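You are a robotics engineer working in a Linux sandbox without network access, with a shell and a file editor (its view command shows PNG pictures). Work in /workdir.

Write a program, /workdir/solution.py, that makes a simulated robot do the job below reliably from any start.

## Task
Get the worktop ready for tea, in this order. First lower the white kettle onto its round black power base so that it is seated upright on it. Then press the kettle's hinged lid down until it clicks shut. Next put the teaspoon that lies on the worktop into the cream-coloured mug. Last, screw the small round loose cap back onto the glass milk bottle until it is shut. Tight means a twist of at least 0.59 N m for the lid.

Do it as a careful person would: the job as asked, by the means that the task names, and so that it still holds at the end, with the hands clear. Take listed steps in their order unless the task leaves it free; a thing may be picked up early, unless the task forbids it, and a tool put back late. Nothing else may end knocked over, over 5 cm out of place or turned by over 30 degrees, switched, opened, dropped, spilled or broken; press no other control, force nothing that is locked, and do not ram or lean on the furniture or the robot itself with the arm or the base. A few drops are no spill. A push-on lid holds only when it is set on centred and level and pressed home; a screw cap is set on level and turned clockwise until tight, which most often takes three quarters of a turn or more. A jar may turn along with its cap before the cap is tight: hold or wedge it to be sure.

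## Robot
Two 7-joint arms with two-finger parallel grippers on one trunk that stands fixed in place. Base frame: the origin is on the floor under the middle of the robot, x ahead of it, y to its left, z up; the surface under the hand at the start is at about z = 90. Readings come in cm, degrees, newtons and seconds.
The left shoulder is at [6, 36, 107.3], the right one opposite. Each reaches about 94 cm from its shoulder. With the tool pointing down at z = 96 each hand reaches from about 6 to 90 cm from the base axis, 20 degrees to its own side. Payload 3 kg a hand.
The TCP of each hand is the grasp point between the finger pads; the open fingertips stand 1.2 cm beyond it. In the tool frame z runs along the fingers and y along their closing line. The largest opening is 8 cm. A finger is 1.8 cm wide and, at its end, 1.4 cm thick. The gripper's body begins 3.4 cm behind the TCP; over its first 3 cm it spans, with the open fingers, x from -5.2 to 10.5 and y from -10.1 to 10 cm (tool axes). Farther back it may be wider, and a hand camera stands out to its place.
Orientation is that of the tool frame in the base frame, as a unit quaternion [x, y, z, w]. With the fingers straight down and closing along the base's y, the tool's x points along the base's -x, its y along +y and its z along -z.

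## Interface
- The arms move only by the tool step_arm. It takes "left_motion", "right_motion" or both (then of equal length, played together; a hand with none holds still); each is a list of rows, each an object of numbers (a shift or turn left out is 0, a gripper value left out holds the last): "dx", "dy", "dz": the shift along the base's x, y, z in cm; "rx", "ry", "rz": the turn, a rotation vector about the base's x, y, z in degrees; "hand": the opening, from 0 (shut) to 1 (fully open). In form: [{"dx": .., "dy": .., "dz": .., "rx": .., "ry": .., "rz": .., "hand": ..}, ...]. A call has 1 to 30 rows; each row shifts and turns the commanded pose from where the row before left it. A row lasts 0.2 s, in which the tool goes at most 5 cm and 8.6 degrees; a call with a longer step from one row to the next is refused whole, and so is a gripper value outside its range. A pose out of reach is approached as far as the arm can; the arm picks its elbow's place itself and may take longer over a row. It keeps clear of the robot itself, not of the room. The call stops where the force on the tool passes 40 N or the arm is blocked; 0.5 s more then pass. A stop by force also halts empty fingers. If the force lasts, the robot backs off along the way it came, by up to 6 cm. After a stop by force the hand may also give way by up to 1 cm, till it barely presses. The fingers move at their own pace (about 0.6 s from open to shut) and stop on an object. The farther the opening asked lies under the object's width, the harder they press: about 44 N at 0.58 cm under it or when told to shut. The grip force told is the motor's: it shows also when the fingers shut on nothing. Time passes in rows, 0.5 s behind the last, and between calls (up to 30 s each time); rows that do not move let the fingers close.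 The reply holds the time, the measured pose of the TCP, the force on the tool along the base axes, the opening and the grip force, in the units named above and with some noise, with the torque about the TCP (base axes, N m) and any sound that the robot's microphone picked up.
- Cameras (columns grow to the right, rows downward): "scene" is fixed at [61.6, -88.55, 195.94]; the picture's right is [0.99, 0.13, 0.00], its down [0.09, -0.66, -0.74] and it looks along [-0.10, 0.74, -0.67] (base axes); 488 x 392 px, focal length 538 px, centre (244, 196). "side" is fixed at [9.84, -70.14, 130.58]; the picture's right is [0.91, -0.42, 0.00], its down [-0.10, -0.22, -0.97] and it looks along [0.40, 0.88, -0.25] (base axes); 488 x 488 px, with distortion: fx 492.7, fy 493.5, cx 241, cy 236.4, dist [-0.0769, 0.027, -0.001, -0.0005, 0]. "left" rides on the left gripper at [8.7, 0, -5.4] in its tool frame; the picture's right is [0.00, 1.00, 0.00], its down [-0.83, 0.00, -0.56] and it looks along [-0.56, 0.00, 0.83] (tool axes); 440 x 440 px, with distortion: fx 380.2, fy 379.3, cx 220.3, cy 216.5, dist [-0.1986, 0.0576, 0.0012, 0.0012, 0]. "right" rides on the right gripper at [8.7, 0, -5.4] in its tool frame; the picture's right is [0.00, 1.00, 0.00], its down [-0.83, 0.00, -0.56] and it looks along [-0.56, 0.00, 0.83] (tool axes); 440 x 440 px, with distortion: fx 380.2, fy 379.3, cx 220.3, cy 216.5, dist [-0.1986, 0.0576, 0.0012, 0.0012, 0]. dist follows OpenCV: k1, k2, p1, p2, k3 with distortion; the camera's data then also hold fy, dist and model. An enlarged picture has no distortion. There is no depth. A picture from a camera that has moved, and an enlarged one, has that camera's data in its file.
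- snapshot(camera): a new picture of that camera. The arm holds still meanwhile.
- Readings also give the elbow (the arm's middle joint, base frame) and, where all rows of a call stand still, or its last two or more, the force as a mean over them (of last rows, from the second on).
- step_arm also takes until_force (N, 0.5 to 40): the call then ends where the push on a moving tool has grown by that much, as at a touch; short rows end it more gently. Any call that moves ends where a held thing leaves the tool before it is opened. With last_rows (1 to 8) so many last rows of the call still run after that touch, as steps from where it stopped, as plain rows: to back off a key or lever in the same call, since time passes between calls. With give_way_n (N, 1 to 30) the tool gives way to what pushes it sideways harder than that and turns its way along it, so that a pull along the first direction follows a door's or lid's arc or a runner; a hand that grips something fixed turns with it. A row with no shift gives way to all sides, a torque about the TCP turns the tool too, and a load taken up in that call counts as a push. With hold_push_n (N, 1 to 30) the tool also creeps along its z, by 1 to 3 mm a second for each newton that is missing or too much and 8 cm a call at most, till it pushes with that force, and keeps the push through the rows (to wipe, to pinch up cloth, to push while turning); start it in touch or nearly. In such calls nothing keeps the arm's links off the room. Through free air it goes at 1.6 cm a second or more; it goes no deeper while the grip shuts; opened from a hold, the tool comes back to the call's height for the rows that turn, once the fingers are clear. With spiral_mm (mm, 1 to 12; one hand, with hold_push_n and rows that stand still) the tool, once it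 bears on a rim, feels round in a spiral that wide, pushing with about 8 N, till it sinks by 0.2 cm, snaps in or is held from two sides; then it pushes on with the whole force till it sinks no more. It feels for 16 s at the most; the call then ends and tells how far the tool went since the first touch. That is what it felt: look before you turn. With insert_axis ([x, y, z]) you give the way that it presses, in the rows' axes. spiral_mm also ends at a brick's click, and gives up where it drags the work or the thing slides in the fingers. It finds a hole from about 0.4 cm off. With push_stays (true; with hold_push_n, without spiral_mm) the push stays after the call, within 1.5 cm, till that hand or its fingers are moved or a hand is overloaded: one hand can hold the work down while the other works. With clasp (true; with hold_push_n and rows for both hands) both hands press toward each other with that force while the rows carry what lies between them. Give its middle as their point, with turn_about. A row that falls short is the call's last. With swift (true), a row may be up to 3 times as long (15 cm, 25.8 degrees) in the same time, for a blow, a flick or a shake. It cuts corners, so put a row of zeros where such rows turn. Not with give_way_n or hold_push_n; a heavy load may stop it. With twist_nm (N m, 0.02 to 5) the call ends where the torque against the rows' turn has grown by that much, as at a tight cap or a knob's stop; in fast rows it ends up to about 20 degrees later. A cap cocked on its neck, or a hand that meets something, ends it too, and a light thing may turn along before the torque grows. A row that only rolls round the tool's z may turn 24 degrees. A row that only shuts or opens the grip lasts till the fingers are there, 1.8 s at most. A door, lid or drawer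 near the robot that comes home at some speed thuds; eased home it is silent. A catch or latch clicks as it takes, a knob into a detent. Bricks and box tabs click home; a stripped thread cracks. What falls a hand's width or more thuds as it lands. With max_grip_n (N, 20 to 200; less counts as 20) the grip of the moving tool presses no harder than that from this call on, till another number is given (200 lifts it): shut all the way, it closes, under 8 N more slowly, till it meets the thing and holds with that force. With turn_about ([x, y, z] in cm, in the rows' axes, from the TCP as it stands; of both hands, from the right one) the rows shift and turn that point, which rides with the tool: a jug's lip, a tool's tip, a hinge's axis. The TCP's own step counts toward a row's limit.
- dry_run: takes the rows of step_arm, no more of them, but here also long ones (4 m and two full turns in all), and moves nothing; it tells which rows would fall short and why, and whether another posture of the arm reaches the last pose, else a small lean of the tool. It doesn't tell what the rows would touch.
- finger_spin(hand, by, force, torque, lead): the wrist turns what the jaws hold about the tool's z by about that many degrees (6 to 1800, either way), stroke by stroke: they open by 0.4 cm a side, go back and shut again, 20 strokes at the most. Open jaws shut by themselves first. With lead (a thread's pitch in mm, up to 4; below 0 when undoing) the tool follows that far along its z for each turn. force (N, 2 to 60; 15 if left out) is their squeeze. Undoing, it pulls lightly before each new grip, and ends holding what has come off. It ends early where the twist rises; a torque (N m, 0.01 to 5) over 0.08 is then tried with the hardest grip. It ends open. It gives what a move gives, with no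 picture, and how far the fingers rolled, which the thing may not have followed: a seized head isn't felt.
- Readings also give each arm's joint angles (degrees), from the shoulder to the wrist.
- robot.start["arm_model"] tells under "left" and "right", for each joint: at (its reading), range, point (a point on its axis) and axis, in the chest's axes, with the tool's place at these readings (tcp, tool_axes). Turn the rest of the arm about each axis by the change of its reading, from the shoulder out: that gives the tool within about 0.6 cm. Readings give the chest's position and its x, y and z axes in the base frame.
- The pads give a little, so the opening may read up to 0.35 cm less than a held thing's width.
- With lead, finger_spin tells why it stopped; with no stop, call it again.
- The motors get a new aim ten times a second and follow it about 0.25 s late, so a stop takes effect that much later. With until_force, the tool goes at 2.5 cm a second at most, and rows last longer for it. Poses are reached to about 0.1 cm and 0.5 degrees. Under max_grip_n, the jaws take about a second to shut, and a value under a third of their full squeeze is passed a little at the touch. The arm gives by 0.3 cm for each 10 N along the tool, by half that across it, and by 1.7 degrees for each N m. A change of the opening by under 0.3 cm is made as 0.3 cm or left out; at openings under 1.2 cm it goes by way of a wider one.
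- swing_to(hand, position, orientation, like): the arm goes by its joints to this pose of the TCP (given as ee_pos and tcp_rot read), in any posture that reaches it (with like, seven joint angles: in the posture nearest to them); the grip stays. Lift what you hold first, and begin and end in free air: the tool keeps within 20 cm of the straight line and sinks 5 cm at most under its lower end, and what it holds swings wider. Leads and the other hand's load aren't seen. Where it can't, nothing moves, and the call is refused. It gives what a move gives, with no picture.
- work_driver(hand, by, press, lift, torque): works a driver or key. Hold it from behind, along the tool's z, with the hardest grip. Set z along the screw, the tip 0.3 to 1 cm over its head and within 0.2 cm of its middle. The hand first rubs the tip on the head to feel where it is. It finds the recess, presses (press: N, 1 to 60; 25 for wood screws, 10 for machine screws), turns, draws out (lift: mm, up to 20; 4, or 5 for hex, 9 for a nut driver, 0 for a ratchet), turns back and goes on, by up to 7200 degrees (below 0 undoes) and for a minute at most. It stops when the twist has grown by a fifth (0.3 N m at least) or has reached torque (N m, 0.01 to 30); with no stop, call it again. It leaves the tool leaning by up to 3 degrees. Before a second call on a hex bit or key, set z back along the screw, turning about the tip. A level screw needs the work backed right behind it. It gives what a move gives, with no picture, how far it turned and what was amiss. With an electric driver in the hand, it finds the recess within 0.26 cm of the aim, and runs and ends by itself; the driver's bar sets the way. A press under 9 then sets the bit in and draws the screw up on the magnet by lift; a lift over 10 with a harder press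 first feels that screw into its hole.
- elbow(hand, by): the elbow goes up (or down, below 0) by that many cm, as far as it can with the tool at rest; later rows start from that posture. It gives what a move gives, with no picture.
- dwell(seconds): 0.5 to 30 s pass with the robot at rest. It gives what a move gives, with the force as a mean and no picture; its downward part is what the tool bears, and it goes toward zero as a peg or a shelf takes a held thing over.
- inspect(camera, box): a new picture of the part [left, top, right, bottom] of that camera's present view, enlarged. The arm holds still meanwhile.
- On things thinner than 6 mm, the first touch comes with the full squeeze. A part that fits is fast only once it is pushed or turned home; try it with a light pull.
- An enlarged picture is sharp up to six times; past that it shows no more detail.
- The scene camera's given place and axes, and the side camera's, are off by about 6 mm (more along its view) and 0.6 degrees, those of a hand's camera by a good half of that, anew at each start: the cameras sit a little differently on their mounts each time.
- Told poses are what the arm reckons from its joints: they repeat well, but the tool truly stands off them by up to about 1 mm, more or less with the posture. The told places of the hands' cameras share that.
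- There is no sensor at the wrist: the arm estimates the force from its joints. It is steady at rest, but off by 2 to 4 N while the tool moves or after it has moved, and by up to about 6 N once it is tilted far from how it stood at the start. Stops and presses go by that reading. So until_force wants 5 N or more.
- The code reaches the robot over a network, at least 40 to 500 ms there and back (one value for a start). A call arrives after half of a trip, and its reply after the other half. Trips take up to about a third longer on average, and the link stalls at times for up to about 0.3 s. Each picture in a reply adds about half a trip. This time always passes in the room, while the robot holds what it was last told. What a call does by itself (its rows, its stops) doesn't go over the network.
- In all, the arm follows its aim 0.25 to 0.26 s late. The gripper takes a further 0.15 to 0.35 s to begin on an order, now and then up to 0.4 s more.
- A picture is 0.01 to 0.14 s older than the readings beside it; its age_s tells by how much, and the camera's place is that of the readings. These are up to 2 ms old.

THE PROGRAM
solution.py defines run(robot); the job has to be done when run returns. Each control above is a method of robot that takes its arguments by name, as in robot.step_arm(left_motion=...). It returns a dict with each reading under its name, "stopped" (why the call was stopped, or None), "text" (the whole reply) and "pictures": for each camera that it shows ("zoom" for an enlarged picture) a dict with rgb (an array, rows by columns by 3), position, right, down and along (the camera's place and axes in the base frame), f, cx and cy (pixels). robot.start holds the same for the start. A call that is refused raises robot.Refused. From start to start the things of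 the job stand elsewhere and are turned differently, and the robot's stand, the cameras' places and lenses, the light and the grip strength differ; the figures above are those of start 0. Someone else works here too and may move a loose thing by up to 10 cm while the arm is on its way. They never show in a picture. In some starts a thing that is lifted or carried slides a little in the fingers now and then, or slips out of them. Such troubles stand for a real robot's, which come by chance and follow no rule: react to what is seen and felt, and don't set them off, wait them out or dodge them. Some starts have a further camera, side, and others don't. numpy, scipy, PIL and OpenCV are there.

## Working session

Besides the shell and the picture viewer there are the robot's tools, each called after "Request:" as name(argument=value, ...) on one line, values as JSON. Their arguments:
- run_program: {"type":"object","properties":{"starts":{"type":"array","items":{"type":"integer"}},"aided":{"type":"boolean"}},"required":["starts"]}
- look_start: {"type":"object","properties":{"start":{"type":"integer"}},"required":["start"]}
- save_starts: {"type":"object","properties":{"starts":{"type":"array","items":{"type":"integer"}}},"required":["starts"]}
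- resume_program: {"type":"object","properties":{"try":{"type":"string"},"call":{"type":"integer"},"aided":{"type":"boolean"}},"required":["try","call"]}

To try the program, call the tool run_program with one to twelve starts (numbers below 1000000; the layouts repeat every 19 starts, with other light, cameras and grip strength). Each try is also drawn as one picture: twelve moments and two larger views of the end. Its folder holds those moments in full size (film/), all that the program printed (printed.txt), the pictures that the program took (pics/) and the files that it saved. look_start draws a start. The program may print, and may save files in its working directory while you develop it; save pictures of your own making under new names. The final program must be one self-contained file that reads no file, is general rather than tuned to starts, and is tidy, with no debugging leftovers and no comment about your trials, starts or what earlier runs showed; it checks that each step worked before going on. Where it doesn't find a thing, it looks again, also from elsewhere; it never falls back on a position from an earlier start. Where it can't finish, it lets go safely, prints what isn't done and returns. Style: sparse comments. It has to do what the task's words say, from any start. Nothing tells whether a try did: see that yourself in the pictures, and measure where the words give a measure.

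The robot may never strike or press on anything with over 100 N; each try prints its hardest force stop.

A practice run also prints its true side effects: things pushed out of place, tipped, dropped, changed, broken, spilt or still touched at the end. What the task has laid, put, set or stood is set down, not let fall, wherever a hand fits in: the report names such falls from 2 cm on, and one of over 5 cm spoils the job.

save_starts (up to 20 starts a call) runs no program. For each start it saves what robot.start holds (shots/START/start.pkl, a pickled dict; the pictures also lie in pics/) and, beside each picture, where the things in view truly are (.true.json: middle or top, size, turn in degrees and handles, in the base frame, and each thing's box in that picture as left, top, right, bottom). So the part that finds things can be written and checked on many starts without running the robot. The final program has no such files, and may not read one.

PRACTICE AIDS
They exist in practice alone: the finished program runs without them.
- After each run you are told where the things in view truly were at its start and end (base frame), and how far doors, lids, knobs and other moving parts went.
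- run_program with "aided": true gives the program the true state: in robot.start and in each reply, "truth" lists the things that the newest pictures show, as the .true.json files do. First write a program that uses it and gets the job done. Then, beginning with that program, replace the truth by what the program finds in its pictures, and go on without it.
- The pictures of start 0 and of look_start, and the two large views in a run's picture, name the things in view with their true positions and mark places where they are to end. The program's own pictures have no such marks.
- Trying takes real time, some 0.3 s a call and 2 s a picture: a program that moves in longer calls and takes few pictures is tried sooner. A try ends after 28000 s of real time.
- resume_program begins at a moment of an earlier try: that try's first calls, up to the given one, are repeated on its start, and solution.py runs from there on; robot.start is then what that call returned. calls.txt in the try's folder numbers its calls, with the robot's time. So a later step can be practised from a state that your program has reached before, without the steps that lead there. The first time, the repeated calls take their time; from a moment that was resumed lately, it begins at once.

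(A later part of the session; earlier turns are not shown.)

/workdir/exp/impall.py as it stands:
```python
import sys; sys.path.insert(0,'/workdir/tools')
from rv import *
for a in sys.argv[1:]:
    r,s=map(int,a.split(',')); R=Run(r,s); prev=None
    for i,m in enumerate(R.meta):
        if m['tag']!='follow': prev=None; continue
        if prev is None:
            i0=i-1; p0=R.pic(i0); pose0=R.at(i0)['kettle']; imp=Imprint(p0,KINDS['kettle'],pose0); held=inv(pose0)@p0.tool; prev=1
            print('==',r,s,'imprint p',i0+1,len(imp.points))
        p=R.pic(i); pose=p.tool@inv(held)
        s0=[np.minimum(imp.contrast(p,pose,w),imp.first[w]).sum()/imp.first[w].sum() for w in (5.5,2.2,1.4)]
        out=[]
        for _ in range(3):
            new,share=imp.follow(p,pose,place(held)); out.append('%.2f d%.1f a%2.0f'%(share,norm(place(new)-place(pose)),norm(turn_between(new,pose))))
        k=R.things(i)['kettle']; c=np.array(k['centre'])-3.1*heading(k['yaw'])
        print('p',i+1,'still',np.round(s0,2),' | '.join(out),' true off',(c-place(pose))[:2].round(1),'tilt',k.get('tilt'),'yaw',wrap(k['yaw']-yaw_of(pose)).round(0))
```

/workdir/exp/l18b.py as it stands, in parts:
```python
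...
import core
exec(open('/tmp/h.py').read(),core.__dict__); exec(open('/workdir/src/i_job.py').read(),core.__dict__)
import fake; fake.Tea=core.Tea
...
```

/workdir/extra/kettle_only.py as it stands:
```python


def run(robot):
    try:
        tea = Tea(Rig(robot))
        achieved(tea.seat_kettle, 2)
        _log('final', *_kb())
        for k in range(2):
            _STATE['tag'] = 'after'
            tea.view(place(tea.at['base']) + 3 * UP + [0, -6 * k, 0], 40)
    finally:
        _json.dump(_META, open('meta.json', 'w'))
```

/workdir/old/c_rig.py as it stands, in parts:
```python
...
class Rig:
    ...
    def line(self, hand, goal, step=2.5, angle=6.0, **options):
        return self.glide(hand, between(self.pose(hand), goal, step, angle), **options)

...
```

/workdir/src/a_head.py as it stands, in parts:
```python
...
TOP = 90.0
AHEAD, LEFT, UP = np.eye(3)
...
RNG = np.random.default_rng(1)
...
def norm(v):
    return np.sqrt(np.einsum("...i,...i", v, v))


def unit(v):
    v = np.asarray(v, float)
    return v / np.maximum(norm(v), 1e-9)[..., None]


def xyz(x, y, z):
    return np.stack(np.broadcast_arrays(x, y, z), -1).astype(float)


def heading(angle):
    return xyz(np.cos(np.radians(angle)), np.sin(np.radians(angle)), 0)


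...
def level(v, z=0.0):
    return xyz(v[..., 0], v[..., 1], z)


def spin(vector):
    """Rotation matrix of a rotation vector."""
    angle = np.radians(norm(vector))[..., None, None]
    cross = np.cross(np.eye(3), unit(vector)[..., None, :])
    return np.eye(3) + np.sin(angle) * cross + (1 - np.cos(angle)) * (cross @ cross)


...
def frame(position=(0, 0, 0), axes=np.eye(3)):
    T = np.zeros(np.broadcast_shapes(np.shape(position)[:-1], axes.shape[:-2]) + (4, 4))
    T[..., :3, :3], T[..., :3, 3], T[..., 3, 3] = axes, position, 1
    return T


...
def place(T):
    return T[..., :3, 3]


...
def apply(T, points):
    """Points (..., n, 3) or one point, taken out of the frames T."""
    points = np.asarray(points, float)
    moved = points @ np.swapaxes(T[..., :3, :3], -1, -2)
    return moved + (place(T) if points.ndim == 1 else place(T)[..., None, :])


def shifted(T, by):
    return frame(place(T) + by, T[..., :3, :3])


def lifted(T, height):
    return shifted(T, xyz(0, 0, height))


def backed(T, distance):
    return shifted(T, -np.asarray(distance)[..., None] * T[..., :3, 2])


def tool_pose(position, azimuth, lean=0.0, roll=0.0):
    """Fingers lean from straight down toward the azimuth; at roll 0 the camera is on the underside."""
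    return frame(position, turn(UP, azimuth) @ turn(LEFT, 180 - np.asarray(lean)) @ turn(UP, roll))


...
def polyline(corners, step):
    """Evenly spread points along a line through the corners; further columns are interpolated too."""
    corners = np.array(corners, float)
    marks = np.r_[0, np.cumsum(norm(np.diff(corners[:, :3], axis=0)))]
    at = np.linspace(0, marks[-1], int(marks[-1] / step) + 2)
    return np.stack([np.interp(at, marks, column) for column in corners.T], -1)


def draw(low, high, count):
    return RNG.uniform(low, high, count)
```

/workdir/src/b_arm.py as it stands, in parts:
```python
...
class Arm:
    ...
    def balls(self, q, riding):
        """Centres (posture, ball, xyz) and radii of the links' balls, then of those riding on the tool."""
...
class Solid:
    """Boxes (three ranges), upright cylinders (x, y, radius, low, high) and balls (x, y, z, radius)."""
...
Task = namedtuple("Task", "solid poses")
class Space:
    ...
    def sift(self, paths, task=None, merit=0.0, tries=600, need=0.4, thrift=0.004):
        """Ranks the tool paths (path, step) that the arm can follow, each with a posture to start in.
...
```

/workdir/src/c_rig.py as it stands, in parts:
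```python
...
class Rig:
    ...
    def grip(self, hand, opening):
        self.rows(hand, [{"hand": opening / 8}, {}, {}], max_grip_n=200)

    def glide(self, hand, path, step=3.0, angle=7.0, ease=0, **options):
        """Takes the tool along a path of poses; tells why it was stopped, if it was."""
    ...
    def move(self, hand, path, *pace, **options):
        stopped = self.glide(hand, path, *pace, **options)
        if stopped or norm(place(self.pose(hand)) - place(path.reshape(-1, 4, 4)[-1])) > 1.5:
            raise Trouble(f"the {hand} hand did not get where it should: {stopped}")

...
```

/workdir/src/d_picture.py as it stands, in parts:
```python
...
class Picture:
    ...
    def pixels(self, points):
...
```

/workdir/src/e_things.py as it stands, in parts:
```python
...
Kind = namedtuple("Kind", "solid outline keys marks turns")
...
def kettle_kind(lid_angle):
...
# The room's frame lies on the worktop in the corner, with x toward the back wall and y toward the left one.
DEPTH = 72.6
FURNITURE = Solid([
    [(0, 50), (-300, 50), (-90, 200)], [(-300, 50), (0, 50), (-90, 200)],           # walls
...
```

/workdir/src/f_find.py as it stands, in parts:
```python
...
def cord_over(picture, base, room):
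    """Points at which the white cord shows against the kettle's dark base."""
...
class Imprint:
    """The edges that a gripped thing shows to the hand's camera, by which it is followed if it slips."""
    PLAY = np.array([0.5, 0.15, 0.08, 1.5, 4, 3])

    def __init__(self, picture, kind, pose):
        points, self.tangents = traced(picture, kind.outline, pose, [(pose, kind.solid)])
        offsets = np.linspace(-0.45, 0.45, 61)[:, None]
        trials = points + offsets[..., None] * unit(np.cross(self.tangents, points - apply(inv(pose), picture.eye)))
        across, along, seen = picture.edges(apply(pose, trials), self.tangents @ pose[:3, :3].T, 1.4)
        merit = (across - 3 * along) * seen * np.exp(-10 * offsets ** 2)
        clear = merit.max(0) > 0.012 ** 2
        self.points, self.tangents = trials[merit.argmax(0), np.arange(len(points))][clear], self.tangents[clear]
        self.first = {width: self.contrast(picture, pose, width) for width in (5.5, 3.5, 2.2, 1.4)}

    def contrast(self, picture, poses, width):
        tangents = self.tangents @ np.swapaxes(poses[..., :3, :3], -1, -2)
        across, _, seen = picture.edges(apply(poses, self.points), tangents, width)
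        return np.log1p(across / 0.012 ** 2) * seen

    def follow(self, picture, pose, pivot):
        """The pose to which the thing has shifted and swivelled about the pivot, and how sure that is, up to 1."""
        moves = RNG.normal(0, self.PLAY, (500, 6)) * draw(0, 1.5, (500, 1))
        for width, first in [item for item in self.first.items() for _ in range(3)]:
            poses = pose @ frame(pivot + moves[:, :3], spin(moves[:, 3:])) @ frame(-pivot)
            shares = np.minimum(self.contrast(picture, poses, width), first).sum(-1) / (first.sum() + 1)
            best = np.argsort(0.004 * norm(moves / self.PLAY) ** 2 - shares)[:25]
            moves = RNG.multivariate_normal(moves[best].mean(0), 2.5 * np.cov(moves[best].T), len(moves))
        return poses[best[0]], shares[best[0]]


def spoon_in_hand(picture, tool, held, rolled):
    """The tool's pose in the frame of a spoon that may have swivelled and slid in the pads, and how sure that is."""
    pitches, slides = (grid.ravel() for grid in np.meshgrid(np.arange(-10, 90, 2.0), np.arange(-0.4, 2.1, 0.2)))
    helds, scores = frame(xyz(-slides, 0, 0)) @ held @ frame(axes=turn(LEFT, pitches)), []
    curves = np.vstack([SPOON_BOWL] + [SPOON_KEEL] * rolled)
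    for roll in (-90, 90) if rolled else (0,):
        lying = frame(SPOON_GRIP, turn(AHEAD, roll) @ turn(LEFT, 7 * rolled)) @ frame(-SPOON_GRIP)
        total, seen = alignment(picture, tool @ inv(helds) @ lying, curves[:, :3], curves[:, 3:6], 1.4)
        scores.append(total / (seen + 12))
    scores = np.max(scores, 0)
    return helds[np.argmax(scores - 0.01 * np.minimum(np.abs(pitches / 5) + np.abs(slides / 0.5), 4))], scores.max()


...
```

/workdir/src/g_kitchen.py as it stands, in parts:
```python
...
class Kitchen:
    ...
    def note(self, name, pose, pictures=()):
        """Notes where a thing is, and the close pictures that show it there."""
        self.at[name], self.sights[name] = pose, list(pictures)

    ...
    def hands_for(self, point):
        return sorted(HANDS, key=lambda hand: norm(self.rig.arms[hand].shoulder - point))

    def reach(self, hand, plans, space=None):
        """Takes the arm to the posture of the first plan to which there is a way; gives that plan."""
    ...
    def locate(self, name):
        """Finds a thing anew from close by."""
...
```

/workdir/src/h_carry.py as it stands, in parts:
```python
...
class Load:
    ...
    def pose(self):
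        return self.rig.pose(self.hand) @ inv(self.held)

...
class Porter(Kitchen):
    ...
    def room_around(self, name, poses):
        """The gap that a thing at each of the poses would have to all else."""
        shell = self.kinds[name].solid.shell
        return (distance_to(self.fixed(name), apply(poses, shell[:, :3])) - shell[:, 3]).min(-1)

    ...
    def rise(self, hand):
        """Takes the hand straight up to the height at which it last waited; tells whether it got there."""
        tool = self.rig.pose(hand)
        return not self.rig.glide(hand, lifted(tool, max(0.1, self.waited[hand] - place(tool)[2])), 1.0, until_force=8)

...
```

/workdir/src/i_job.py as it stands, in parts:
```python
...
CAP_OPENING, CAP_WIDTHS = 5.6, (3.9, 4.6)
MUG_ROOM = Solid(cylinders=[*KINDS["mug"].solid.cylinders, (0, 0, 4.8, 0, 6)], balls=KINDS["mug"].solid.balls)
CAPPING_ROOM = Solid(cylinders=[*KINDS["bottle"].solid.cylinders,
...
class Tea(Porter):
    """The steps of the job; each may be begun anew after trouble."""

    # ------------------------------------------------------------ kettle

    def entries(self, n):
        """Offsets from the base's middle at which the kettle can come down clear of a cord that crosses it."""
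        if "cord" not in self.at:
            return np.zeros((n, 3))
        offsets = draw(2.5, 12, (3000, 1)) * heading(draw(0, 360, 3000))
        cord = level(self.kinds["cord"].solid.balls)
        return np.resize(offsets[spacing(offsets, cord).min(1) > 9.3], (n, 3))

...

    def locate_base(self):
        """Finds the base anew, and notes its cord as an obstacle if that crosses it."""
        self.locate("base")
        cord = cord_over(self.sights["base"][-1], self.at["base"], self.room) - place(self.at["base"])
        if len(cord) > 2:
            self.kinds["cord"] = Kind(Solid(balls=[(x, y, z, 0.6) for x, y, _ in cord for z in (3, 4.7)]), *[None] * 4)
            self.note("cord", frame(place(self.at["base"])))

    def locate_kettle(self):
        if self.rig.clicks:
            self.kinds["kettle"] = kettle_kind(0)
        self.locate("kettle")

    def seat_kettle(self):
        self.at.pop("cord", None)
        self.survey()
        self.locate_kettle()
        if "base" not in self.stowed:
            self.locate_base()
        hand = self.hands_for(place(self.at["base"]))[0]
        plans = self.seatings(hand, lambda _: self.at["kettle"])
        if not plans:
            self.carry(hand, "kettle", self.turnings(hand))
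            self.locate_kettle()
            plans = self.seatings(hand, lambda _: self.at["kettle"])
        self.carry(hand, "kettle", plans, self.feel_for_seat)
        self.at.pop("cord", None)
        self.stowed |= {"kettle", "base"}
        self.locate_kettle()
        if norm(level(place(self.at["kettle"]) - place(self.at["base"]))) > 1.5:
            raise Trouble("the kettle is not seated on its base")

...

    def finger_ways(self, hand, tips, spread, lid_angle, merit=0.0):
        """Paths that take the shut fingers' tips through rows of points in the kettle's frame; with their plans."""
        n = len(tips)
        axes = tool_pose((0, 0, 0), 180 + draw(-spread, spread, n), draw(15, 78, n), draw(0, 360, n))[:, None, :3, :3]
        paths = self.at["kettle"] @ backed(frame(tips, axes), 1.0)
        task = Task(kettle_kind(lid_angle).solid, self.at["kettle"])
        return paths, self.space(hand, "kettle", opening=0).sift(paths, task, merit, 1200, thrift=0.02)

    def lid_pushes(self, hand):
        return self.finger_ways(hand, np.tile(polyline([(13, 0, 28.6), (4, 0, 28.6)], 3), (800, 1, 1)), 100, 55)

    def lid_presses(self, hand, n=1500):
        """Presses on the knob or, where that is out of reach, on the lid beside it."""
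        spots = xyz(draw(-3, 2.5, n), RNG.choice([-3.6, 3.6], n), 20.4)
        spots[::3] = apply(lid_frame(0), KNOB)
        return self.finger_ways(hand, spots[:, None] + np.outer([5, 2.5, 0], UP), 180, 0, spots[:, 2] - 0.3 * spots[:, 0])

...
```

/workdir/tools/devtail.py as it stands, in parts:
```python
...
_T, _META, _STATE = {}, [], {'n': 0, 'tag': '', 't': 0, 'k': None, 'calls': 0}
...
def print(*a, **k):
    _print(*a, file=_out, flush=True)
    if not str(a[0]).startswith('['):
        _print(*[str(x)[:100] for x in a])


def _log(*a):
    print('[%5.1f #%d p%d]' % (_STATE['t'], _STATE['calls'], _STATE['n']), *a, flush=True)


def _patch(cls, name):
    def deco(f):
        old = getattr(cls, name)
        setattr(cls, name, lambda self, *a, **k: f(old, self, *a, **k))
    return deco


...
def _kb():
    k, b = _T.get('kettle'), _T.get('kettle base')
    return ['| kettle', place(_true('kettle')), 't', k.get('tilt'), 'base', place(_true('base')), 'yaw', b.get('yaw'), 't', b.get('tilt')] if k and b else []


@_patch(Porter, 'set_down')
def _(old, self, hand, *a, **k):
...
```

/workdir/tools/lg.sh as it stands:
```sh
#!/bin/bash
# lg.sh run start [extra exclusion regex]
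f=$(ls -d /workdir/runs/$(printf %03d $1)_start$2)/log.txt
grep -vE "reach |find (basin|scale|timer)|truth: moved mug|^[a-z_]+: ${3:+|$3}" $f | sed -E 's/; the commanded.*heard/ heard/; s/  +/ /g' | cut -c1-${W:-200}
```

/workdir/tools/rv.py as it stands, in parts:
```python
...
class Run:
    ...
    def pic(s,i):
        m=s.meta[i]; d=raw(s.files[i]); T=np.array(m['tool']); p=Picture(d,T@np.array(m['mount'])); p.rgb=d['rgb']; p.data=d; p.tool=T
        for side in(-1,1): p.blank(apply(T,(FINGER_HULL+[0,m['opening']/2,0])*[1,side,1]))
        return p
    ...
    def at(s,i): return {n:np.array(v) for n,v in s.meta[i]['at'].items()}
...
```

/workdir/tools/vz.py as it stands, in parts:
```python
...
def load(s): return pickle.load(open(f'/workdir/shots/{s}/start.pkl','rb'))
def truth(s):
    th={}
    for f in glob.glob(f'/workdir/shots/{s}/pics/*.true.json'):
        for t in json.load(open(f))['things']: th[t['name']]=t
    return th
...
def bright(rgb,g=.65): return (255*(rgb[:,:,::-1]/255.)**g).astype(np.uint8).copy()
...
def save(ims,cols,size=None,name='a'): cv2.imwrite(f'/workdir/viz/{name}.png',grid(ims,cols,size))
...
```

```bash
cd /workdir && cat exp/pp.py; W=200 tools/lg.sh 36 18 'reach|find (basin|scale|timer|mug|bottle|cap|spoon)' | head -40; ls runs/036_start18 runs/036_start18/film; python3 - <<'EOF'
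import json
for t in json.load(open('/workdir/runs/036_start18/meta.json'))[8]['truth']: print(t)
EOF
```

```text
import sys; sys.path.insert(0,'/workdir/tools')
from rv import *
ims=[]
for a in sys.argv[2:]:
    r,s,i=map(int,a.split(',')); R=Run(r,s); p=R.pic(i-1); im=bright(p.rgb); cv2.putText(im,'%s %s %.2f'%(a,R.meta[i-1]['tag'],R.meta[i-1]['opening']),(4,16),0,0.55,(0,255,255),1); ims.append(im)
save(ims,int(sys.argv[1]))
[ 3.7 #4 p2] room [110.74 62.55 90. ] 0.6445775195221761
[ 3.7 #4 p2] ===== seat_kettle
[ 23.6 #20 p7] find kettle 0.65 err [0.15 0.29 0. ] yaw 0.7 tilt 0
[ 23.6 #20 p7] find base 0.61 err [0.45 0.08 0. ] yaw -0.0 tilt None
[ 40.8 #22 p7] surveyed; room [109.68 61.99 90. ] 0.31035213902919584 None
[ 44.0 #25 p8] find kettle 0.76 err [0.36 0.11 0. ] yaw -0.6 tilt 0
[ 50.6 #29 p9] find base 0.76 err [-0.08 0.13 0. ] yaw -0.0 tilt 0
[ 50.6 #29 p9] carry kettle left from [50.06 38.51 90. ] yaw [ -91. -178.] to [95.32 52.23 91.7 ] entry [-7.6 -8.4] lifts [ 4 8 11 11 11 11 11 8 8 8 4 4] open 4.6
[ 69.0 #35 p10] confirm kettle 0.63 err [0.03 0.04 0. ] yaw 0.5 tilt 0
[ 73.9 #38 p11] confirm kettle 0.64 err [0.01 0.04 0. ] yaw 0.5 tilt 0
[ 79.0 #40 p11] grip left 2.43 48.0 [ 50.06 29.79 107.96]
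[125.3 #74 p22] set_down left 0.32 [2.0, 1.0, -6.6] [-0.01, 0.23, 0.29] 2.38 | kettle [88. 44.01 91.7 ] t 2 base [95.4 52.1 90. ] yaw 57.0 t 0
[142.5 #81 p23] set_down left 0.78 [0.3, 0.5, -2.7] [-0.09, 0.43, 0.24] 2.39 | kettle [95.27 50.17 92. ] t 3 base [99. 51.6 90. ] yaw 37.0 t 0
[148.4 #83 p23] set_down left 0.36 [1.5, 0.3, -3.9] [0.08, 0.24, 0.52] 2.38 | kettle [92.43 49.56 91.8 ] t 2 base [99.4 51.8 90. ] yaw 34.0 t 0
[201.8 #120 p34] set_down left -0.13 [2.4, 1.2, -7.4] [-0.42, 0.23, 0.31] 2.38 | kettle [51.78 39.36 88.5 ] t 10 base [99.4 51.8 90. ] yaw 14.0 t None
[205.7 #122 p34] truth: kettle lid 82.0 -> -0.0
[205.7 #122 p34] step_arm stopped: heard: click
[208.4 #123 p34] legs [3.8 w2.43 s0.96 d0.1 a0 t1] [7.4 w2.43 s0.87 d0.0 a0 t0] [10.6 w2.43 s0.83 d0.1 a0 t0] [11.0 w2.43 s0.85 d0.0 a0 t0] [11.0 w2.43 s0.84 d0.1 a0 t0] [10.3 w2.38 s0.70 d0.1 a2 t1] 
[208.4 #123 p34] TROUBLE the base's recess is not to be felt
[208.4 #123 p34] ===== seat_kettle
[233.6 #140 p39] find kettle 0.48 err [-0.23 -0.07 0. ] yaw 0.8 tilt 0
[233.6 #140 p39] find base 0.67 err [-0.11 -0.22 0. ] yaw -0.0 tilt None
[252.0 #143 p39] surveyed; room [109.78 61.34 90. ] -0.21485917317405887 None
[255.9 #146 p40] find kettle 0.67 err [0.03 0.15 0. ] yaw 1.1 tilt 0
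[264.3 #150 p41] find base 0.84 err [-0.02 -0.01 0. ] yaw -0.0 tilt 0
[264.3 #150 p41] legs
[264.3 #150 p41] TROUBLE there is no way to carry the kettle
[264.3 #150 p41] final | kettle [48.47 35.14 90. ] t 0 base [99.4 51.8 90. ] yaw 34.0 t 0
runs/036_start18:
calls.txt
film
film.png
log.txt
meta.json
pics
printed.txt
solution.py

runs/036_start18/film:
00_0s.png
01_19s.png
02_44s.png
03_68s.png
04_84s.png
05_103s.png
06_116s.png
07_143s.png
08_169s.png
09_202s.png
10_247s.png
11_287s.png
{'name': 'kettle', 'centre': [49.7, 35.3, 99.8], 'size': [21.9, 15.6, 19.6], 'yaw': -90.0, 'tilt': 0, 'foot_top_z': [90.0, 109.6], 'handles': [[49.7, 26.0, 101.3]]}
{'name': 'kettle base', 'top': [95.4, 52.1, 91.7], 'size': [2.0, 2.0], 'yaw': 37.0}
{'name': 'kettle lid', 'centre': [49.8, 33.2, 115.6], 'handles': [[49.7, 31.1, 117.6]], 'moves': 'turns', 'axis': [1.0, 0.0, 0.0], 'pivot': [49.7, 32.3, 109.9], 'now': 81.8, 'shut_open': [0.0, 82.0]}
{'name': 'teaspoon', 'centre': [72.3, 2.1, 90.7], 'size': [14.0, 2.9, 1.4], 'yaw': 45.0, 'tilt': 0, 'foot_top_z': [90.0, 91.4], 'handles': [[70.9, 0.7, 90.7]]}
{'name': 'mug', 'centre': [64.9, 36.1, 94.7], 'size': [11.6, 7.8, 9.5], 'yaw': 97.0, 'tilt': 0, 'foot_top_z': [90.0, 99.5], 'handles': [[64.3, 41.4, 95.5]]}
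{'name': 'glass milk bottle', 'centre': [45.1, 8.0, 99.4], 'size': [7.2, 7.2, 18.8], 'yaw': 86.0, 'tilt': 0, 'foot_top_z': [90.0, 108.8]}
{'name': 'kettle base cord', 'centre': [99.0, 42.3, 96.9], 'corners': [[107.8, 26.2, 103.4], [89.8, 58.6, 90.8], [89.1, 58.5, 90.8], [107.6, 26.0, 104.0]], 'top_z': 104.0}
{'name': 'kettle base', 'centre': [95.4, 52.1, 91.1], 'size': [17.9, 17.9, 2.3], 'yaw': 57.0, 'tilt': 0, 'foot_top_z': [90.0, 92.3]}
{'name': 'dial', 'centre': [69.0, 53.0, 94.8], 'moves': 'turns', 'axis': [0.0, 0.0, -1.0], 'pivot': [69.0, 53.0, 93.9], 'now': 0.0, 'shut_open': [0.0, 355.0]}
{'name': 'kitchen timer', 'centre': [69.0, 53.0, 91.7], 'size': [6.2, 6.2, 3.4], 'yaw': -75.0, 'tilt': 0, 'foot_top_z': [90.0, 93.4]}
{'name': 'kettle base plug', 'centre': [108.8, 26.0, 107.0], 'size': [3.6, 4.0, 4.3], 'yaw': -90.0, 'tilt': 90, 'foot_top_z': [105.0, 109.0]}
{'name': 'kitchen scale', 'centre': [75.5, 20.0, 90.9], 'size': [17.0, 22.0, 1.8], 'yaw': -90.0, 'tilt': 0, 'foot_top_z': [90.0, 91.8]}
{'name': 'tea box', 'centre': [100.0, 37.0, 154.9], 'size': [14.0, 6.6, 7.8], 'yaw': -87.0, 'tilt': 0, 'foot_top_z': [151.0, 158.8]}
{'name': 'kitchen scale tare button', 'centre': [66.9, 14.5, 91.9], 'handles': [[66.9, 14.5, 92.1]], 'moves': 'slides', 'axis': [0.0, 0.0, -1.0], 'now': -0.0, 'shut_open': [0.0, 0.2]}
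{'name': 'measuring jug', 'centre': [98.0, 7.0, 97.2], 'size': [17.3, 12.0, 14.5], 'yaw': -120.0, 'tilt': 0, 'foot_top_z': [90.0, 104.5], 'handles': [[94.0, 0.0, 98.0]]}
```

```bash
cd /workdir && python3 - <<'EOF'
import sys; sys.path.insert(0,'/workdir/tools')
from rv import *
ims=[]
for r,s,i in ((36,18,9),(36,18,41),(36,13,9),(36,18,42)):
    R=Run(r,s); p=R.pic(i-1); b=R.at(i)['base'] if i<len(R.meta) else R.at(i-1)['base']
    c=p.pixels(place(b)+2*UP); h=130
    im=cv2.warpAffine(bright(p.rgb),np.float32([[2,0,260-2*c[0]],[0,2,260-2*c[1]]]),(520,520),flags=cv2.INTER_CUBIC)
    for d,col in ((AHEAD,(0,0,255)),(LEFT,(0,255,0))):
        q=p.pixels(place(b)+2*UP+np.outer([10,13],d)); q=(q-c)*2+260; cv2.line(im,tuple(q[0].astype(int).tolist()),tuple(q[1].astype(int).tolist()),col,2)
    cv2.putText(im,f'{r},{s},{i}',(4,16),0,0.55,(0,255,255),1); ims.append(im)
save(ims,2)
EOF
```

```text
(no output)
```

View /workdir/viz/a.png

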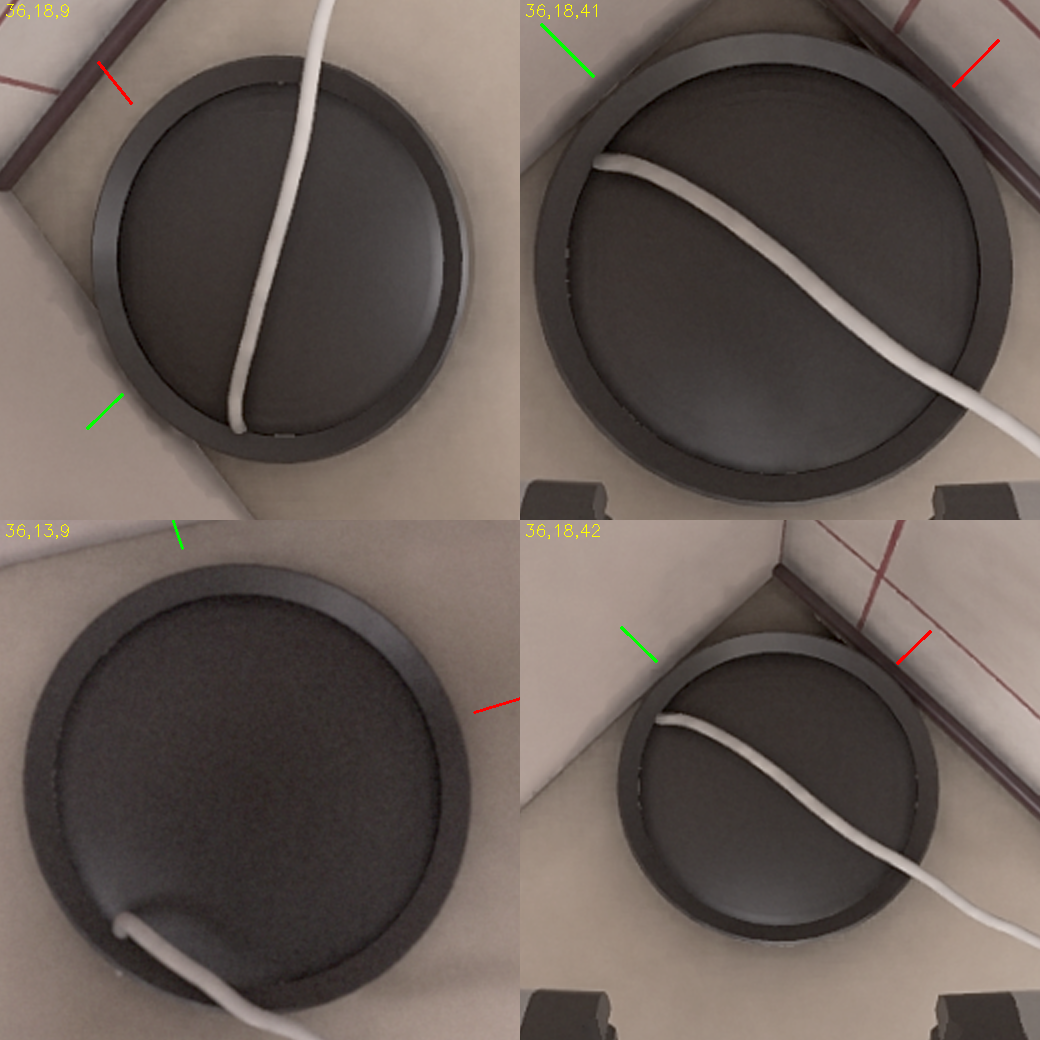

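```bash
cd /workdir && cp -r src old/src_036 && python3 - <<'EOF'
import re
p='src/f_find.py'; s=open(p).read()
old=s[s.index('    def follow(self, picture, pose, pivot):'):s.index('def spoon_in_hand')]
new='''    def follow(self, picture, pose, pivot):
        """The pose to which the thing has shifted and swivelled about the pivot, and how sure that is, up to 1."""
        def rate(moves, width):
            poses = pose @ frame(pivot + moves[:, :3], spin(moves[:, 3:])) @ frame(-pivot)
            shares = np.minimum(self.contrast(picture, poses, width), self.first[width]).sum(-1)
            shares /= self.first[width].sum() + 1
            return poses, shares, np.argsort(0.03 * norm(moves / self.PLAY) - shares)

        found = [np.zeros(6)]
        for spread, widths in ((0.3, (2.2, 1.4)), (1.0, (3.5, 2.2, 1.4)), (1.5, (5.5, 3.5, 2.2, 1.4))):
            moves = RNG.normal(0, self.PLAY, (400, 6)) * draw(0, spread, (400, 1))
            for width in np.repeat(widths, 3):
                best = moves[rate(moves, width)[2][:20]]
                moves = RNG.multivariate_normal(best.mean(0), 2.5 * np.cov(best.T), len(moves))
            found.append(best[0])
        poses, shares, order = rate(np.array(found), 1.4)
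        return poses[order[0]], shares[order[0]]


'''
s=s.replace(old,new).replace("PLAY = np.array([0.5, 0.15, 0.08, 1.5, 4, 3])","PLAY = np.array([0.5, 0.2, 0.08, 1.5, 3, 5])")
open(p,'w').write(s)
EOF
cat tools/build.sh; tools/build.sh dev; sed -i 's/for i,m in enumerate(R.meta):/for i,m in enumerate(R.meta[:40]):/' exp/impall.py; time python3 exp/impall.py 35,8 35,13 36,13 36,18 2>&1 | cut -c1-150 | sed 's/still//;s/true off//'
```

```text
#!/bin/bash
# build.sh final | dev | truth
cd /workdir; cat src/*.py > solution.py
if [ "$1" != final ]; then cat tools/devtail.py >> solution.py; echo "OVERRIDE = $([ "$1" = truth ] && echo True || echo False)" >> solution.py; fi
[ -n "$2" ] && cat $2 >> solution.py
python3 -c "import ast;ast.parse(open('solution.py').read())" && wc -l solution.py
2118 solution.py
== 35 8 imprint p 15 32
p 16  [0.98 0.98 0.97] 0.97 d0.0 a 0 | 0.97 d0.0 a 0 | 0.97 d0.0 a 0   [ 0.9 -0.4] tilt 2 yaw -0.0
p 17  [0.96 0.92 0.91] 0.91 d0.1 a 0 | 0.91 d0.1 a 0 | 0.91 d0.1 a 0   [ 0.5 -0.6] tilt 1 yaw 0.0
p 18  [0.95 0.92 0.88] 0.89 d0.1 a 0 | 0.89 d0.1 a 0 | 0.89 d0.1 a 0   [ 0.5 -0.7] tilt 1 yaw -0.0
p 19  [0.98 0.89 0.81] 0.83 d0.1 a 0 | 0.83 d0.1 a 0 | 0.83 d0.1 a 0   [ 0.1 -0.7] tilt 1 yaw -0.0
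p 20  [0.97 0.93 0.84] 0.92 d0.1 a 0 | 0.92 d0.1 a 0 | 0.92 d0.1 a 0   [ 0.2 -0.8] tilt 1 yaw -0.0
p 21  [0.92 0.89 0.83] 0.91 d0.1 a 0 | 0.91 d0.1 a 0 | 0.91 d0.0 a 0   [ 0.3 -0.9] tilt 2 yaw 0.0
p 22  [0.75 0.79 0.81] 0.89 d0.2 a 1 | 0.89 d0.2 a 1 | 0.89 d0.2 a 1   [ 0.1 -0.9] tilt 2 yaw -1.0
p 23  [0.71 0.75 0.74] 0.90 d0.2 a 1 | 0.90 d0.2 a 1 | 0.90 d0.2 a 1   [-0.3 -0. ] tilt 3 yaw -0.0
p 24  [0.71 0.73 0.73] 0.91 d0.4 a 1 | 0.91 d0.3 a 1 | 0.91 d0.4 a 1   [-0.3 -0.3] tilt 2 yaw -1.0
p 25  [0.78 0.71 0.69] 0.89 d0.3 a 1 | 0.90 d0.2 a 1 | 0.88 d0.3 a 1   [-0.4 -0.2] tilt 2 yaw -0.0
p 26  [0.95 0.81 0.71] 0.89 d0.2 a 1 | 0.89 d0.2 a 1 | 0.90 d0.1 a 1   [-0.3 -0.2] tilt 1 yaw 0.0
p 27  [0.86 0.76 0.7 ] 0.90 d0.2 a 1 | 0.90 d0.2 a 1 | 0.90 d0.2 a 1   [-0.3 -0.2] tilt 2 yaw 0.0
== 35 13 imprint p 12 47
p 13  [0.98 0.97 0.95] 0.97 d0.2 a 0 | 0.97 d0.1 a 0 | 0.97 d0.1 a 0   [0.1 0.3] tilt 1 yaw 0.0
p 14  [0.94 0.94 0.92] 0.93 d0.1 a 0 | 0.93 d0.1 a 0 | 0.93 d0.1 a 0   [0.2 0.2] tilt 0 yaw 0.0
p 15  [0.91 0.89 0.87] 0.89 d0.2 a 0 | 0.89 d0.2 a 0 | 0.89 d0.2 a 0   [0.2 0.2] tilt 1 yaw -0.0
p 16  [0.93 0.91 0.89] 0.92 d0.2 a 0 | 0.92 d0.1 a 0 | 0.92 d0.1 a 0   [0.1 0.2] tilt 1 yaw 0.0
p 17  [0.85 0.84 0.82] 0.84 d0.2 a 0 | 0.84 d0.2 a 0 | 0.84 d0.2 a 1   [0.3 0.1] tilt 0 yaw 0.0
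p 18  [0.9  0.9  0.87] 0.90 d0.2 a 0 | 0.90 d0.2 a 1 | 0.90 d0.2 a 0   [0.2 0.2] tilt 1 yaw 0.0
p 19  [0.89 0.9  0.88] 0.91 d0.1 a 0 | 0.91 d0.1 a 0 | 0.91 d0.1 a 0   [0.2 0.2] tilt 1 yaw 0.0
p 20  [0.38 0.17 0.17] 0.80 d2.5 a 8 | 0.81 d2.6 a 9 | 0.79 d2.6 a 9   [-0.9  0.2] tilt 10 yaw 1.0
p 21  [0.61 0.43 0.33] 0.77 d0.6 a 6 | 0.76 d0.7 a 6 | 0.78 d0.7 a 7   [-3.7 -0.2] tilt 4 yaw 12.0
p 22  [0.57 0.38 0.31] 0.73 d1.1 a 7 | 0.73 d1.1 a 7 | 0.73 d1.0 a 7   [-2.5 -0.6] tilt 5 yaw 13.0
p 23  [0.62 0.41 0.32] 0.74 d0.9 a 7 | 0.76 d0.8 a 7 | 0.76 d0.8 a 7   [-2.3 -0.8] tilt 5 yaw 14.0
p 24  [0.62 0.45 0.35] 0.76 d0.8 a 7 | 0.75 d0.9 a 8 | 0.77 d0.9 a 7   [-2.2 -0.9] tilt 5 yaw 14.0
== 36 13 imprint p 12 43
p 13  [0.98 0.98 0.98] 0.97 d0.0 a 0 | 0.97 d0.0 a 0 | 0.97 d0.0 a 0   [-0.3 -0.3] tilt 0 yaw 2.0
p 14  [0.94 0.94 0.94] 0.93 d0.0 a 0 | 0.93 d0.0 a 0 | 0.93 d0.0 a 0   [-0.1 -0.1] tilt 1 yaw 2.0
p 15  [0.88 0.86 0.87] 0.86 d0.0 a 0 | 0.86 d0.0 a 0 | 0.86 d0.0 a 0   [-0.2 -0.2] tilt 0 yaw 2.0
p 16  [0.9  0.88 0.88] 0.87 d0.0 a 0 | 0.87 d0.0 a 0 | 0.87 d0.0 a 0   [-1.2  0.3] tilt 6 yaw 2.0
== 36 18 imprint p 12 51
p 13  [0.96 0.96 0.97] 0.97 d0.0 a 0 | 0.97 d0.0 a 0 | 0.97 d0.0 a 0   [ 0.  -0.1] tilt 1 yaw -0.0
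p 14  [0.95 0.91 0.89] 0.89 d0.0 a 0 | 0.89 d0.0 a 0 | 0.89 d0.0 a 0   [ 0. -0.] tilt 0 yaw -1.0
p 15  [0.93 0.87 0.85] 0.85 d0.0 a 0 | 0.85 d0.0 a 0 | 0.85 d0.0 a 0   [0.1 0. ] tilt 0 yaw -1.0
p 16  [0.92 0.87 0.85] 0.85 d0.0 a 0 | 0.85 d0.0 a 0 | 0.85 d0.0 a 0   [ 0.  -0.1] tilt 0 yaw -0.0
p 17  [0.91 0.86 0.83] 0.84 d0.0 a 0 | 0.84 d0.0 a 0 | 0.84 d0.0 a 0   [0.1 0. ] tilt 0 yaw -0.0
p 18  [0.7  0.39 0.41] 0.70 d0.2 a 2 | 0.71 d0.4 a 3 | 0.70 d0.2 a 2   [0.4 0.2] tilt 1 yaw -2.0
p 19  [0.65 0.38 0.37] 0.71 d0.5 a 2 | 0.71 d0.6 a 2 | 0.70 d0.4 a 2   [0.3 0.2] tilt 2 yaw -2.0
p 20  [0.66 0.39 0.39] 0.73 d0.5 a 2 | 0.73 d0.5 a 2 | 0.73 d0.6 a 2   [0.4 0.2] tilt 1 yaw -2.0
p 21  [0.66 0.39 0.44] 0.76 d0.4 a 2 | 0.76 d0.5 a 2 | 0.77 d0.5 a 2   [0.5 0.1] tilt 0 yaw -2.0
p 22  [0.67 0.39 0.44] 0.80 d0.3 a 2 | 0.80 d0.2 a 2 | 0.80 d0.4 a 2   [0.5 0.2] tilt 0 yaw -2.0
p 23  [0.49 0.29 0.25] 0.78 d2.3 a10 | 0.78 d2.2 a10 | 0.78 d2.4 a11   [ 0.2 -2. ] tilt 4 yaw -11.0
p 24  [0.38 0.3  0.2 ] 0.49 d3.4 a16 | 0.42 d1.7 a10 | 0.44 d1.3 a10   [ 0.2 -4.4] tilt 1 yaw -24.0
p 25  [0.33 0.27 0.2 ] 0.63 d2.1 a14 | 0.61 d2.3 a15 | 0.65 d2.1 a15   [-0.4 -4.7] tilt 2 yaw -26.0
p 26  [0.34 0.25 0.18] 0.52 d2.7 a16 | 0.51 d2.9 a16 | 0.52 d2.9 a16   [-0.7 -4.7] tilt 2 yaw -26.0
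p 27  [0.34 0.23 0.16] 0.54 d2.8 a16 | 0.55 d2.9 a16 | 0.55 d3.0 a16   [-0.6 -4.6] tilt 2 yaw -26.0
p 28  [0.37 0.24 0.18] 0.56 d2.9 a16 | 0.56 d3.0 a16 | 0.56 d3.0 a16   [-0.1 -4.6] tilt 1 yaw -26.0
p 29  [0.39 0.24 0.18] 0.54 d2.7 a16 | 0.53 d2.3 a21 | 0.53 d2.1 a19   [ 0.8 -4.6] tilt 1 yaw -26.0
p 30  [0.4  0.24 0.18] 0.58 d2.9 a16 | 0.58 d3.0 a16 | 0.57 d2.7 a16   [ 2.3 -4.1] tilt 1 yaw -26.0
p 31  [0.41 0.23 0.17] 0.58 d2.9 a16 | 0.57 d3.2 a16 | 0.59 d2.9 a16   [ 3.6 -3. ] tilt 2 yaw -26.0
p 32  [0.36 0.24 0.17] 0.62 d2.9 a16 | 0.61 d2.9 a16 | 0.61 d3.3 a16   [ 4.3 -1.6] tilt 2 yaw -26.0
p 33  [0.36 0.24 0.18] 0.62 d2.9 a16 | 0.63 d3.0 a16 | 0.63 d2.9 a16   [ 4.7 -0.1] tilt 1 yaw -26.0
p 34  [0.37 0.25 0.17] 0.65 d3.2 a16 | 0.63 d3.2 a16 | 0.64 d3.0 a16   [ 3.7 -0.1] tilt 8 yaw -26.0
real	0m18.298s
user	0m18.405s
sys	0m0.165s
```

```bash
cd /workdir && python3 - <<'EOF'
p='src/i_job.py'; s=open(p).read()
# finger_ways becomes general and moves up
old=s[s.index('    def finger_ways('):s.index('    def lid_pushes')]
s=s.replace(old,'')
s=s.replace('''    # ------------------------------------------------------------ kettle
''','''    def finger_ways(self, hand, name, solid, tips, spread=180, merit=0.0):
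        """Paths that take the shut fingers' tips through rows of points in a thing's frame; with their plans."""
        n = len(tips)
        axes = tool_pose((0, 0, 0), 180 + draw(-spread, spread, n), draw(15, 78, n), draw(0, 360, n))[:, None, :3, :3]
        paths, space = self.at[name] @ backed(frame(tips, axes), 1.0), self.space(hand, name, "cord", opening=0)
        return paths, space.sift(paths, Task(solid, self.at[name]), merit, 1200, thrift=0.02)

    # ------------------------------------------------------------ kettle

    def drag_base(self, hand, cord, n=3000):
        """Drags the base away from its plug with the fingertips, so that the tightening cord swings off its top."""
        rig, base, plug = self.rig, self.at["base"], apply(self.room, level(PLUG))
        shortfall = draw(1, 5, n)
        goals = plug + (norm(level(cord - plug)).max() - shortfall)[:, None] * heading(draw(0, 360, n))
        ways, room = (goals - place(base)) @ base[:3, :3], self.room_around("base", shifted(base, goals - place(base)))
        nearest = min(level(apply(inv(base), cord)), key=norm)
        tips = 2.4 * UP - 2 * unit(nearest) + xyz(0, 0, [8, 4, 0, 0, 0, 0, 8])
        tips = tips + ways[:, None] * np.array([0, 0, 0, 0.3, 0.6, 1, 1])[:, None]
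        fine = (room > 1.5) & (norm(ways) < 15)
        merit = np.minimum(room, 4) - shortfall - 0.3 * norm(ways)
        paths, plans = self.finger_ways(hand, "base", BASE_ROOM, tips[fine], merit=merit[fine])
        rig.grip(hand, 0)
        path = paths[self.reach(hand, plans).index]
        try:
            if rig.glide(hand, lifted(path[2], -1.5), 0.3, until_force=8):
                rig.move(hand, shifted(rig.pose(hand), place(path[5]) - place(path[2])), 0.5)
        finally:
            self.rise(hand)
''')
s=s.replace('''        return self.finger_ways(hand, np.tile(polyline([(13, 0, 28.6), (4, 0, 28.6)], 3), (800, 1, 1)), 100, 55)''',
'''        tips = np.tile(polyline([(13, 0, 28.6), (4, 0, 28.6)], 3), (800, 1, 1))
        return self.finger_ways(hand, "kettle", kettle_kind(55).solid, tips, 100)''')
s=s.replace('''        return self.finger_ways(hand, spots[:, None] + np.outer([5, 2.5, 0], UP), 180, 0, spots[:, 2] - 0.3 * spots[:, 0])''',
'''        tips = spots[:, None] + xyz(0, 0, [5, 2.5, 0])
        return self.finger_ways(hand, "kettle", kettle_kind(0).solid, tips, merit=spots[:, 2] - 0.3 * spots[:, 0])''')
old=s[s.index('    def locate_base(self):'):s.index('    def locate_kettle')]
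s=s.replace(old,'''    def locate_base(self):
        """Finds the base anew; gives the points at which its cord crosses it."""
        self.locate("base")
        return cord_over(self.sights["base"][-1], self.at["base"], self.room)

    def clear_base(self, hand):
        """Gets the cord off the middle of the base, and notes as an obstacle what is left of it over the edge."""
        cord = self.locate_base()
        for _ in range(2):
            if (norm(level(cord - place(self.at["base"]))) < 4).sum() > 2:
                self.drag_base(hand, cord)
                cord = self.locate_base()
        if len(cord) > 2:
            self.kinds["cord"] = Kind(Solid(balls=[(x, y, TOP + z, 0.6) for x, y, _ in cord for z in (3, 4.7)]), *[None] * 4)
            self.note("cord", frame())

''')
s=s.replace('''        if "base" not in self.stowed:
            self.locate_base()
        hand = self.hands_for(place(self.at["base"]))[0]
''','''        hand = self.hands_for(apply(self.room, level(PLUG)))[0]
        if "base" not in self.stowed:
            self.clear_base(hand)
''')
s=s.replace("cord = level(self.kinds[\"cord\"].solid.balls)","cord = level(self.kinds[\"cord\"].solid.balls[:, :3] - place(self.at[\"base\"]))")
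s=s.replace('MUG_ROOM =','BASE_ROOM = Solid(cylinders=[(0, 0, 24, 0, 3.5)])\nMUG_ROOM =',1)
open(p,'w').write(s)
p='src/e_things.py'; s=open(p).read()
s=s.replace("DEPTH = 72.6\n","DEPTH, PLUG = 72.6, np.array([-2, -36.5, 16])\n")
open(p,'w').write(s)
EOF
cat tools/plan.py | head -70; python3 - <<'EOF'
import sys; sys.path.insert(0,'/workdir/tools')
from vz import *
for s in range(19):
    try: t=truth(s)
    except Exception as e: print(s,e); continue
    b=t.get('kettle base'); c=t.get('kettle base cord'); p=t.get('kettle base plug')
    print(s,b and b.get('centre',b.get('top')),c and c['corners'][1::2],p and p['centre'])
EOF
```

```text
"""offline planning feasibility"""
import sys; sys.path.insert(0,'/workdir/tools')
from fake import *
import multiprocessing as mp
def one(s):
    out=[]; P=lambda *a: out.append(' '.join(map(str,a)))
    k=world(s); t=time.time(); k.park(*HANDS); P(s,'|')
    def lifts(p): return 'lift %s'%(place(p[0].track[1:-2])[:,2]-90).round().astype(int)
    try:
        h='left'; p=k.seatings(h,lambda _:k.at['kettle']); P('seat',len(p))
        if not p:
            p=k.turnings(h); P('turn',len(p),p[0].grasp.opening,'%.1f'%p[0].score,lifts(p)); k.reach(h,p); k.at['kettle']=p[0].track[-1]; p=k.seatings(h,lambda _:k.at['kettle']); P('seat',len(p))
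        k.reach(h,p); P('%.1f'%p[0].score,lifts(p),'%.0fs |'%(time.time()-t)); k.at['kettle']=p[0].track[-1]; k.park(h)
        p=k.seatings(h,lambda _:k.at['kettle']); P('reseat',len(p))
        P('lid',len(k.lid_pushes(h)[1]),len(k.lid_presses(h)[1]),'|'); k.kinds['kettle']=kettle_kind(0)
    except (Trouble,IndexError) as e: P('KETTLE FAIL',e)
    t=time.time()
    try:
        r=k.plan_spoon()
        if not r:
            hand,p=k.spoon_shifts(); P('SHIFT',hand,len(p),'%.1f'%p[0].score); k.at['spoon']=p[0].track[-1]@upright((0,0,0),bearing(p[0].grasp.poses[:3,1]*np.sign(p[0].grasp.poses[1,1]))-90); r=k.plan_spoon()
        hand,grasp,picks=r; k.rig.w[hand]=3; pick=k.reach(hand,picks); held=grasp.poses[pick.index]; del k.at['spoon']; k.rig.w[hand]=.7; k.rig.way=0
        k.bring(hand,'spoon',held,k.spoon_drops(hand,held)[1]); P('spoon',hand,'%.1f'%pick.score,'way %d/%d'%(k.rig.way,k.rig.last),'%.0fs |'%(time.time()-t))
    except (Trouble,ValueError) as e: P('SPOON FAIL',e)
    k.at.pop('spoon',0); k.park(*HANDS); k.kinds['mug']=mug_kind(True); t=time.time()
    try:
        home=k.at['bottle']; cs=list(itertools.islice(k.cappings(),8)); holder,grasp,plan,move,_=max(cs,key=lambda c:c.score); P('cap',holder,np.round([c.score for c in cs]),move and (move[0],len(move[1]),lifts(move[1])))
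        if move: k.at['bottle']=move[1][0].track[-1]
        k.rig.w[holder]=8; k.reach(holder,[plan]); k.rig.q[holder]=k.rig.arms[holder].solve((k.at['bottle']@grasp.poses)[None],plan.posture[None])[0][0]; h=partner(holder)
        plans=k.twists(h,k.at['bottle'])[1]; g,plans=k.cap_picks(h,k.at['bottle'],posture=plans[0].posture); k.rig.w[h]=6.5
        pick=k.reach(h,plans); del k.at['cap']; k.rig.w[h]=4.2; sw,plans=k.twists(h,k.at['bottle']); k.rig.way=0; pl=k.bring(h,'cap',g.poses[pick.index],plans)
        P('sweep',sw[pl.index],'way %d/%d'%(k.rig.way,k.rig.last),'%.0fs'%(time.time()-t))
    except (Trouble,IndexError) as e: P('CAP FAIL',e)
    return ' '.join(out)
if __name__=='__main__':
    with mp.Pool(2) as pool:
        for r in pool.imap(one,list(map(int,sys.argv[1:]))): print(r,flush=True)
0 [85.2, 36.8, 91.7] None None
1 [97.9, 49.1, 91.7] None None
2 [92.0, 57.0, 91.7] None None
3 [90.4, 42.6, 91.7] None None
4 [89.4, 36.2, 91.7] None None
5 [57.0, 98.2, 91.7] None None
6 [94.9, 40.0, 91.7] None None
7 [98.9, 45.3, 91.7] None None
8 [96.7, 46.1, 92.0] None None
9 [98.3, 44.5, 91.7] None None
10 [98.4, 29.0, 92.1] None None
11 [98.2, 47.1, 91.7] None None
12 [95.8, 41.3, 91.7] None None
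13 [92.6, 44.6, 91.7] None None
14 [93.8, 44.9, 91.7] None None
15 [47.0, 103.3, 91.7] None None
16 [83.7, 36.5, 91.7] None None
17 [94.5, 41.4, 91.7] None None
18 [95.4, 52.1, 91.7] None None
```

```bash
cd /workdir && python3 - <<'EOF'
p='src/i_job.py'; s=open(p).read()
s=s.replace('''        hand = self.hands_for(apply(self.room, level(PLUG)))[0]
        if "base" not in self.stowed:
            self.clear_base(hand)
''','''        if "base" not in self.stowed:
            self.clear_base()
        hand = self.hands_for(place(self.at["base"]))[0]
''')
s=s.replace("def clear_base(self, hand):","def clear_base(self):").replace("self.drag_base(hand, cord)","self.drag_base(cord)").replace("def drag_base(self, hand, cord, n=3000):","def drag_base(self, cord, n=3000):")
s=s.replace('''        shortfall = draw(1, 5, n)
''','''        hand, shortfall = self.hands_for(place(base))[0], draw(1, 5, n)
''')
open(p,'w').write(s)
s=open('tools/devtail.py').read()
s=s.replace('''@_patch(Porter, 'set_down')''','''@_patch(Tea, 'locate_base')
def _(old, self):
    c = old(self)
    d = norm(level(c - place(self.at['base'])))
    _log('cord', len(c), 'nearest %.1f' % d.min(initial=99), *_kb())
    return c


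@_patch(Tea, 'drag_base')
def _(old, self, cord):
    _STATE['verbose'] = 1
    try:
        return old(self, cord)
    finally:
        _STATE['verbose'] = 0


@_patch(Rig, 'glide')
def _(old, self, hand, *a, **k):
    r = old(self, hand, *a, **k)
    if _STATE.get('verbose'):
        _log('glide', place(self.pose(hand)), 'z-axis', self.pose(hand)[:3, 2], self.read[hand + '_force'])
    return r


@_patch(Porter, 'set_down')''')
open('tools/devtail.py','w').write(s)
EOF
tools/build.sh dev extra/kettle_only.py; cat tools/fake.py | head -50
```

```text
2185 solution.py
import sys; sys.path.insert(0,'/workdir/tools')
from vz import *
class FRig:
    def __init__(s,d):
        s.arms={h:Arm(d['arm_model'][h],np.array(d['chest position']),h=='left') for h in HANDS}
        s.q={h:np.array(d[h+'_joint angles']) for h in HANDS}; s.w={h:8 for h in HANDS}
        s.mounts={h:inv(tool(d,h))@camera_pose(d['pictures'][h]) for h in HANDS}; s.way=0
    def joints(s,h): return s.q[h]
    def opening(s,h): return s.w[h]
    def pose(s,h): return s.arms[h].pose(s.q[h])
    def travel(s,h,r): s.q[h]=r[-1]; s.last=len(r); s.way+=sum(np.abs(b-a).max() for a,b in zip(r,r[1:]))
    def snapshot(s,h): return None
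    def glide(s,*a,**k): return None
def world(s):
    d=load(s); k=Tea.__new__(Tea); k.rig=FRig(d); k.kinds=dict(KINDS); k.sights={}; k.waited={}; k.origins={}; k.stowed=set(); k.room=true_room(s); k.at=true_poses(truth(s),k.room)
    for n in k.at: k.at[n]=upright(level(place(k.at[n]),TOP),yaw_of(k.at[n]))
    return k
```

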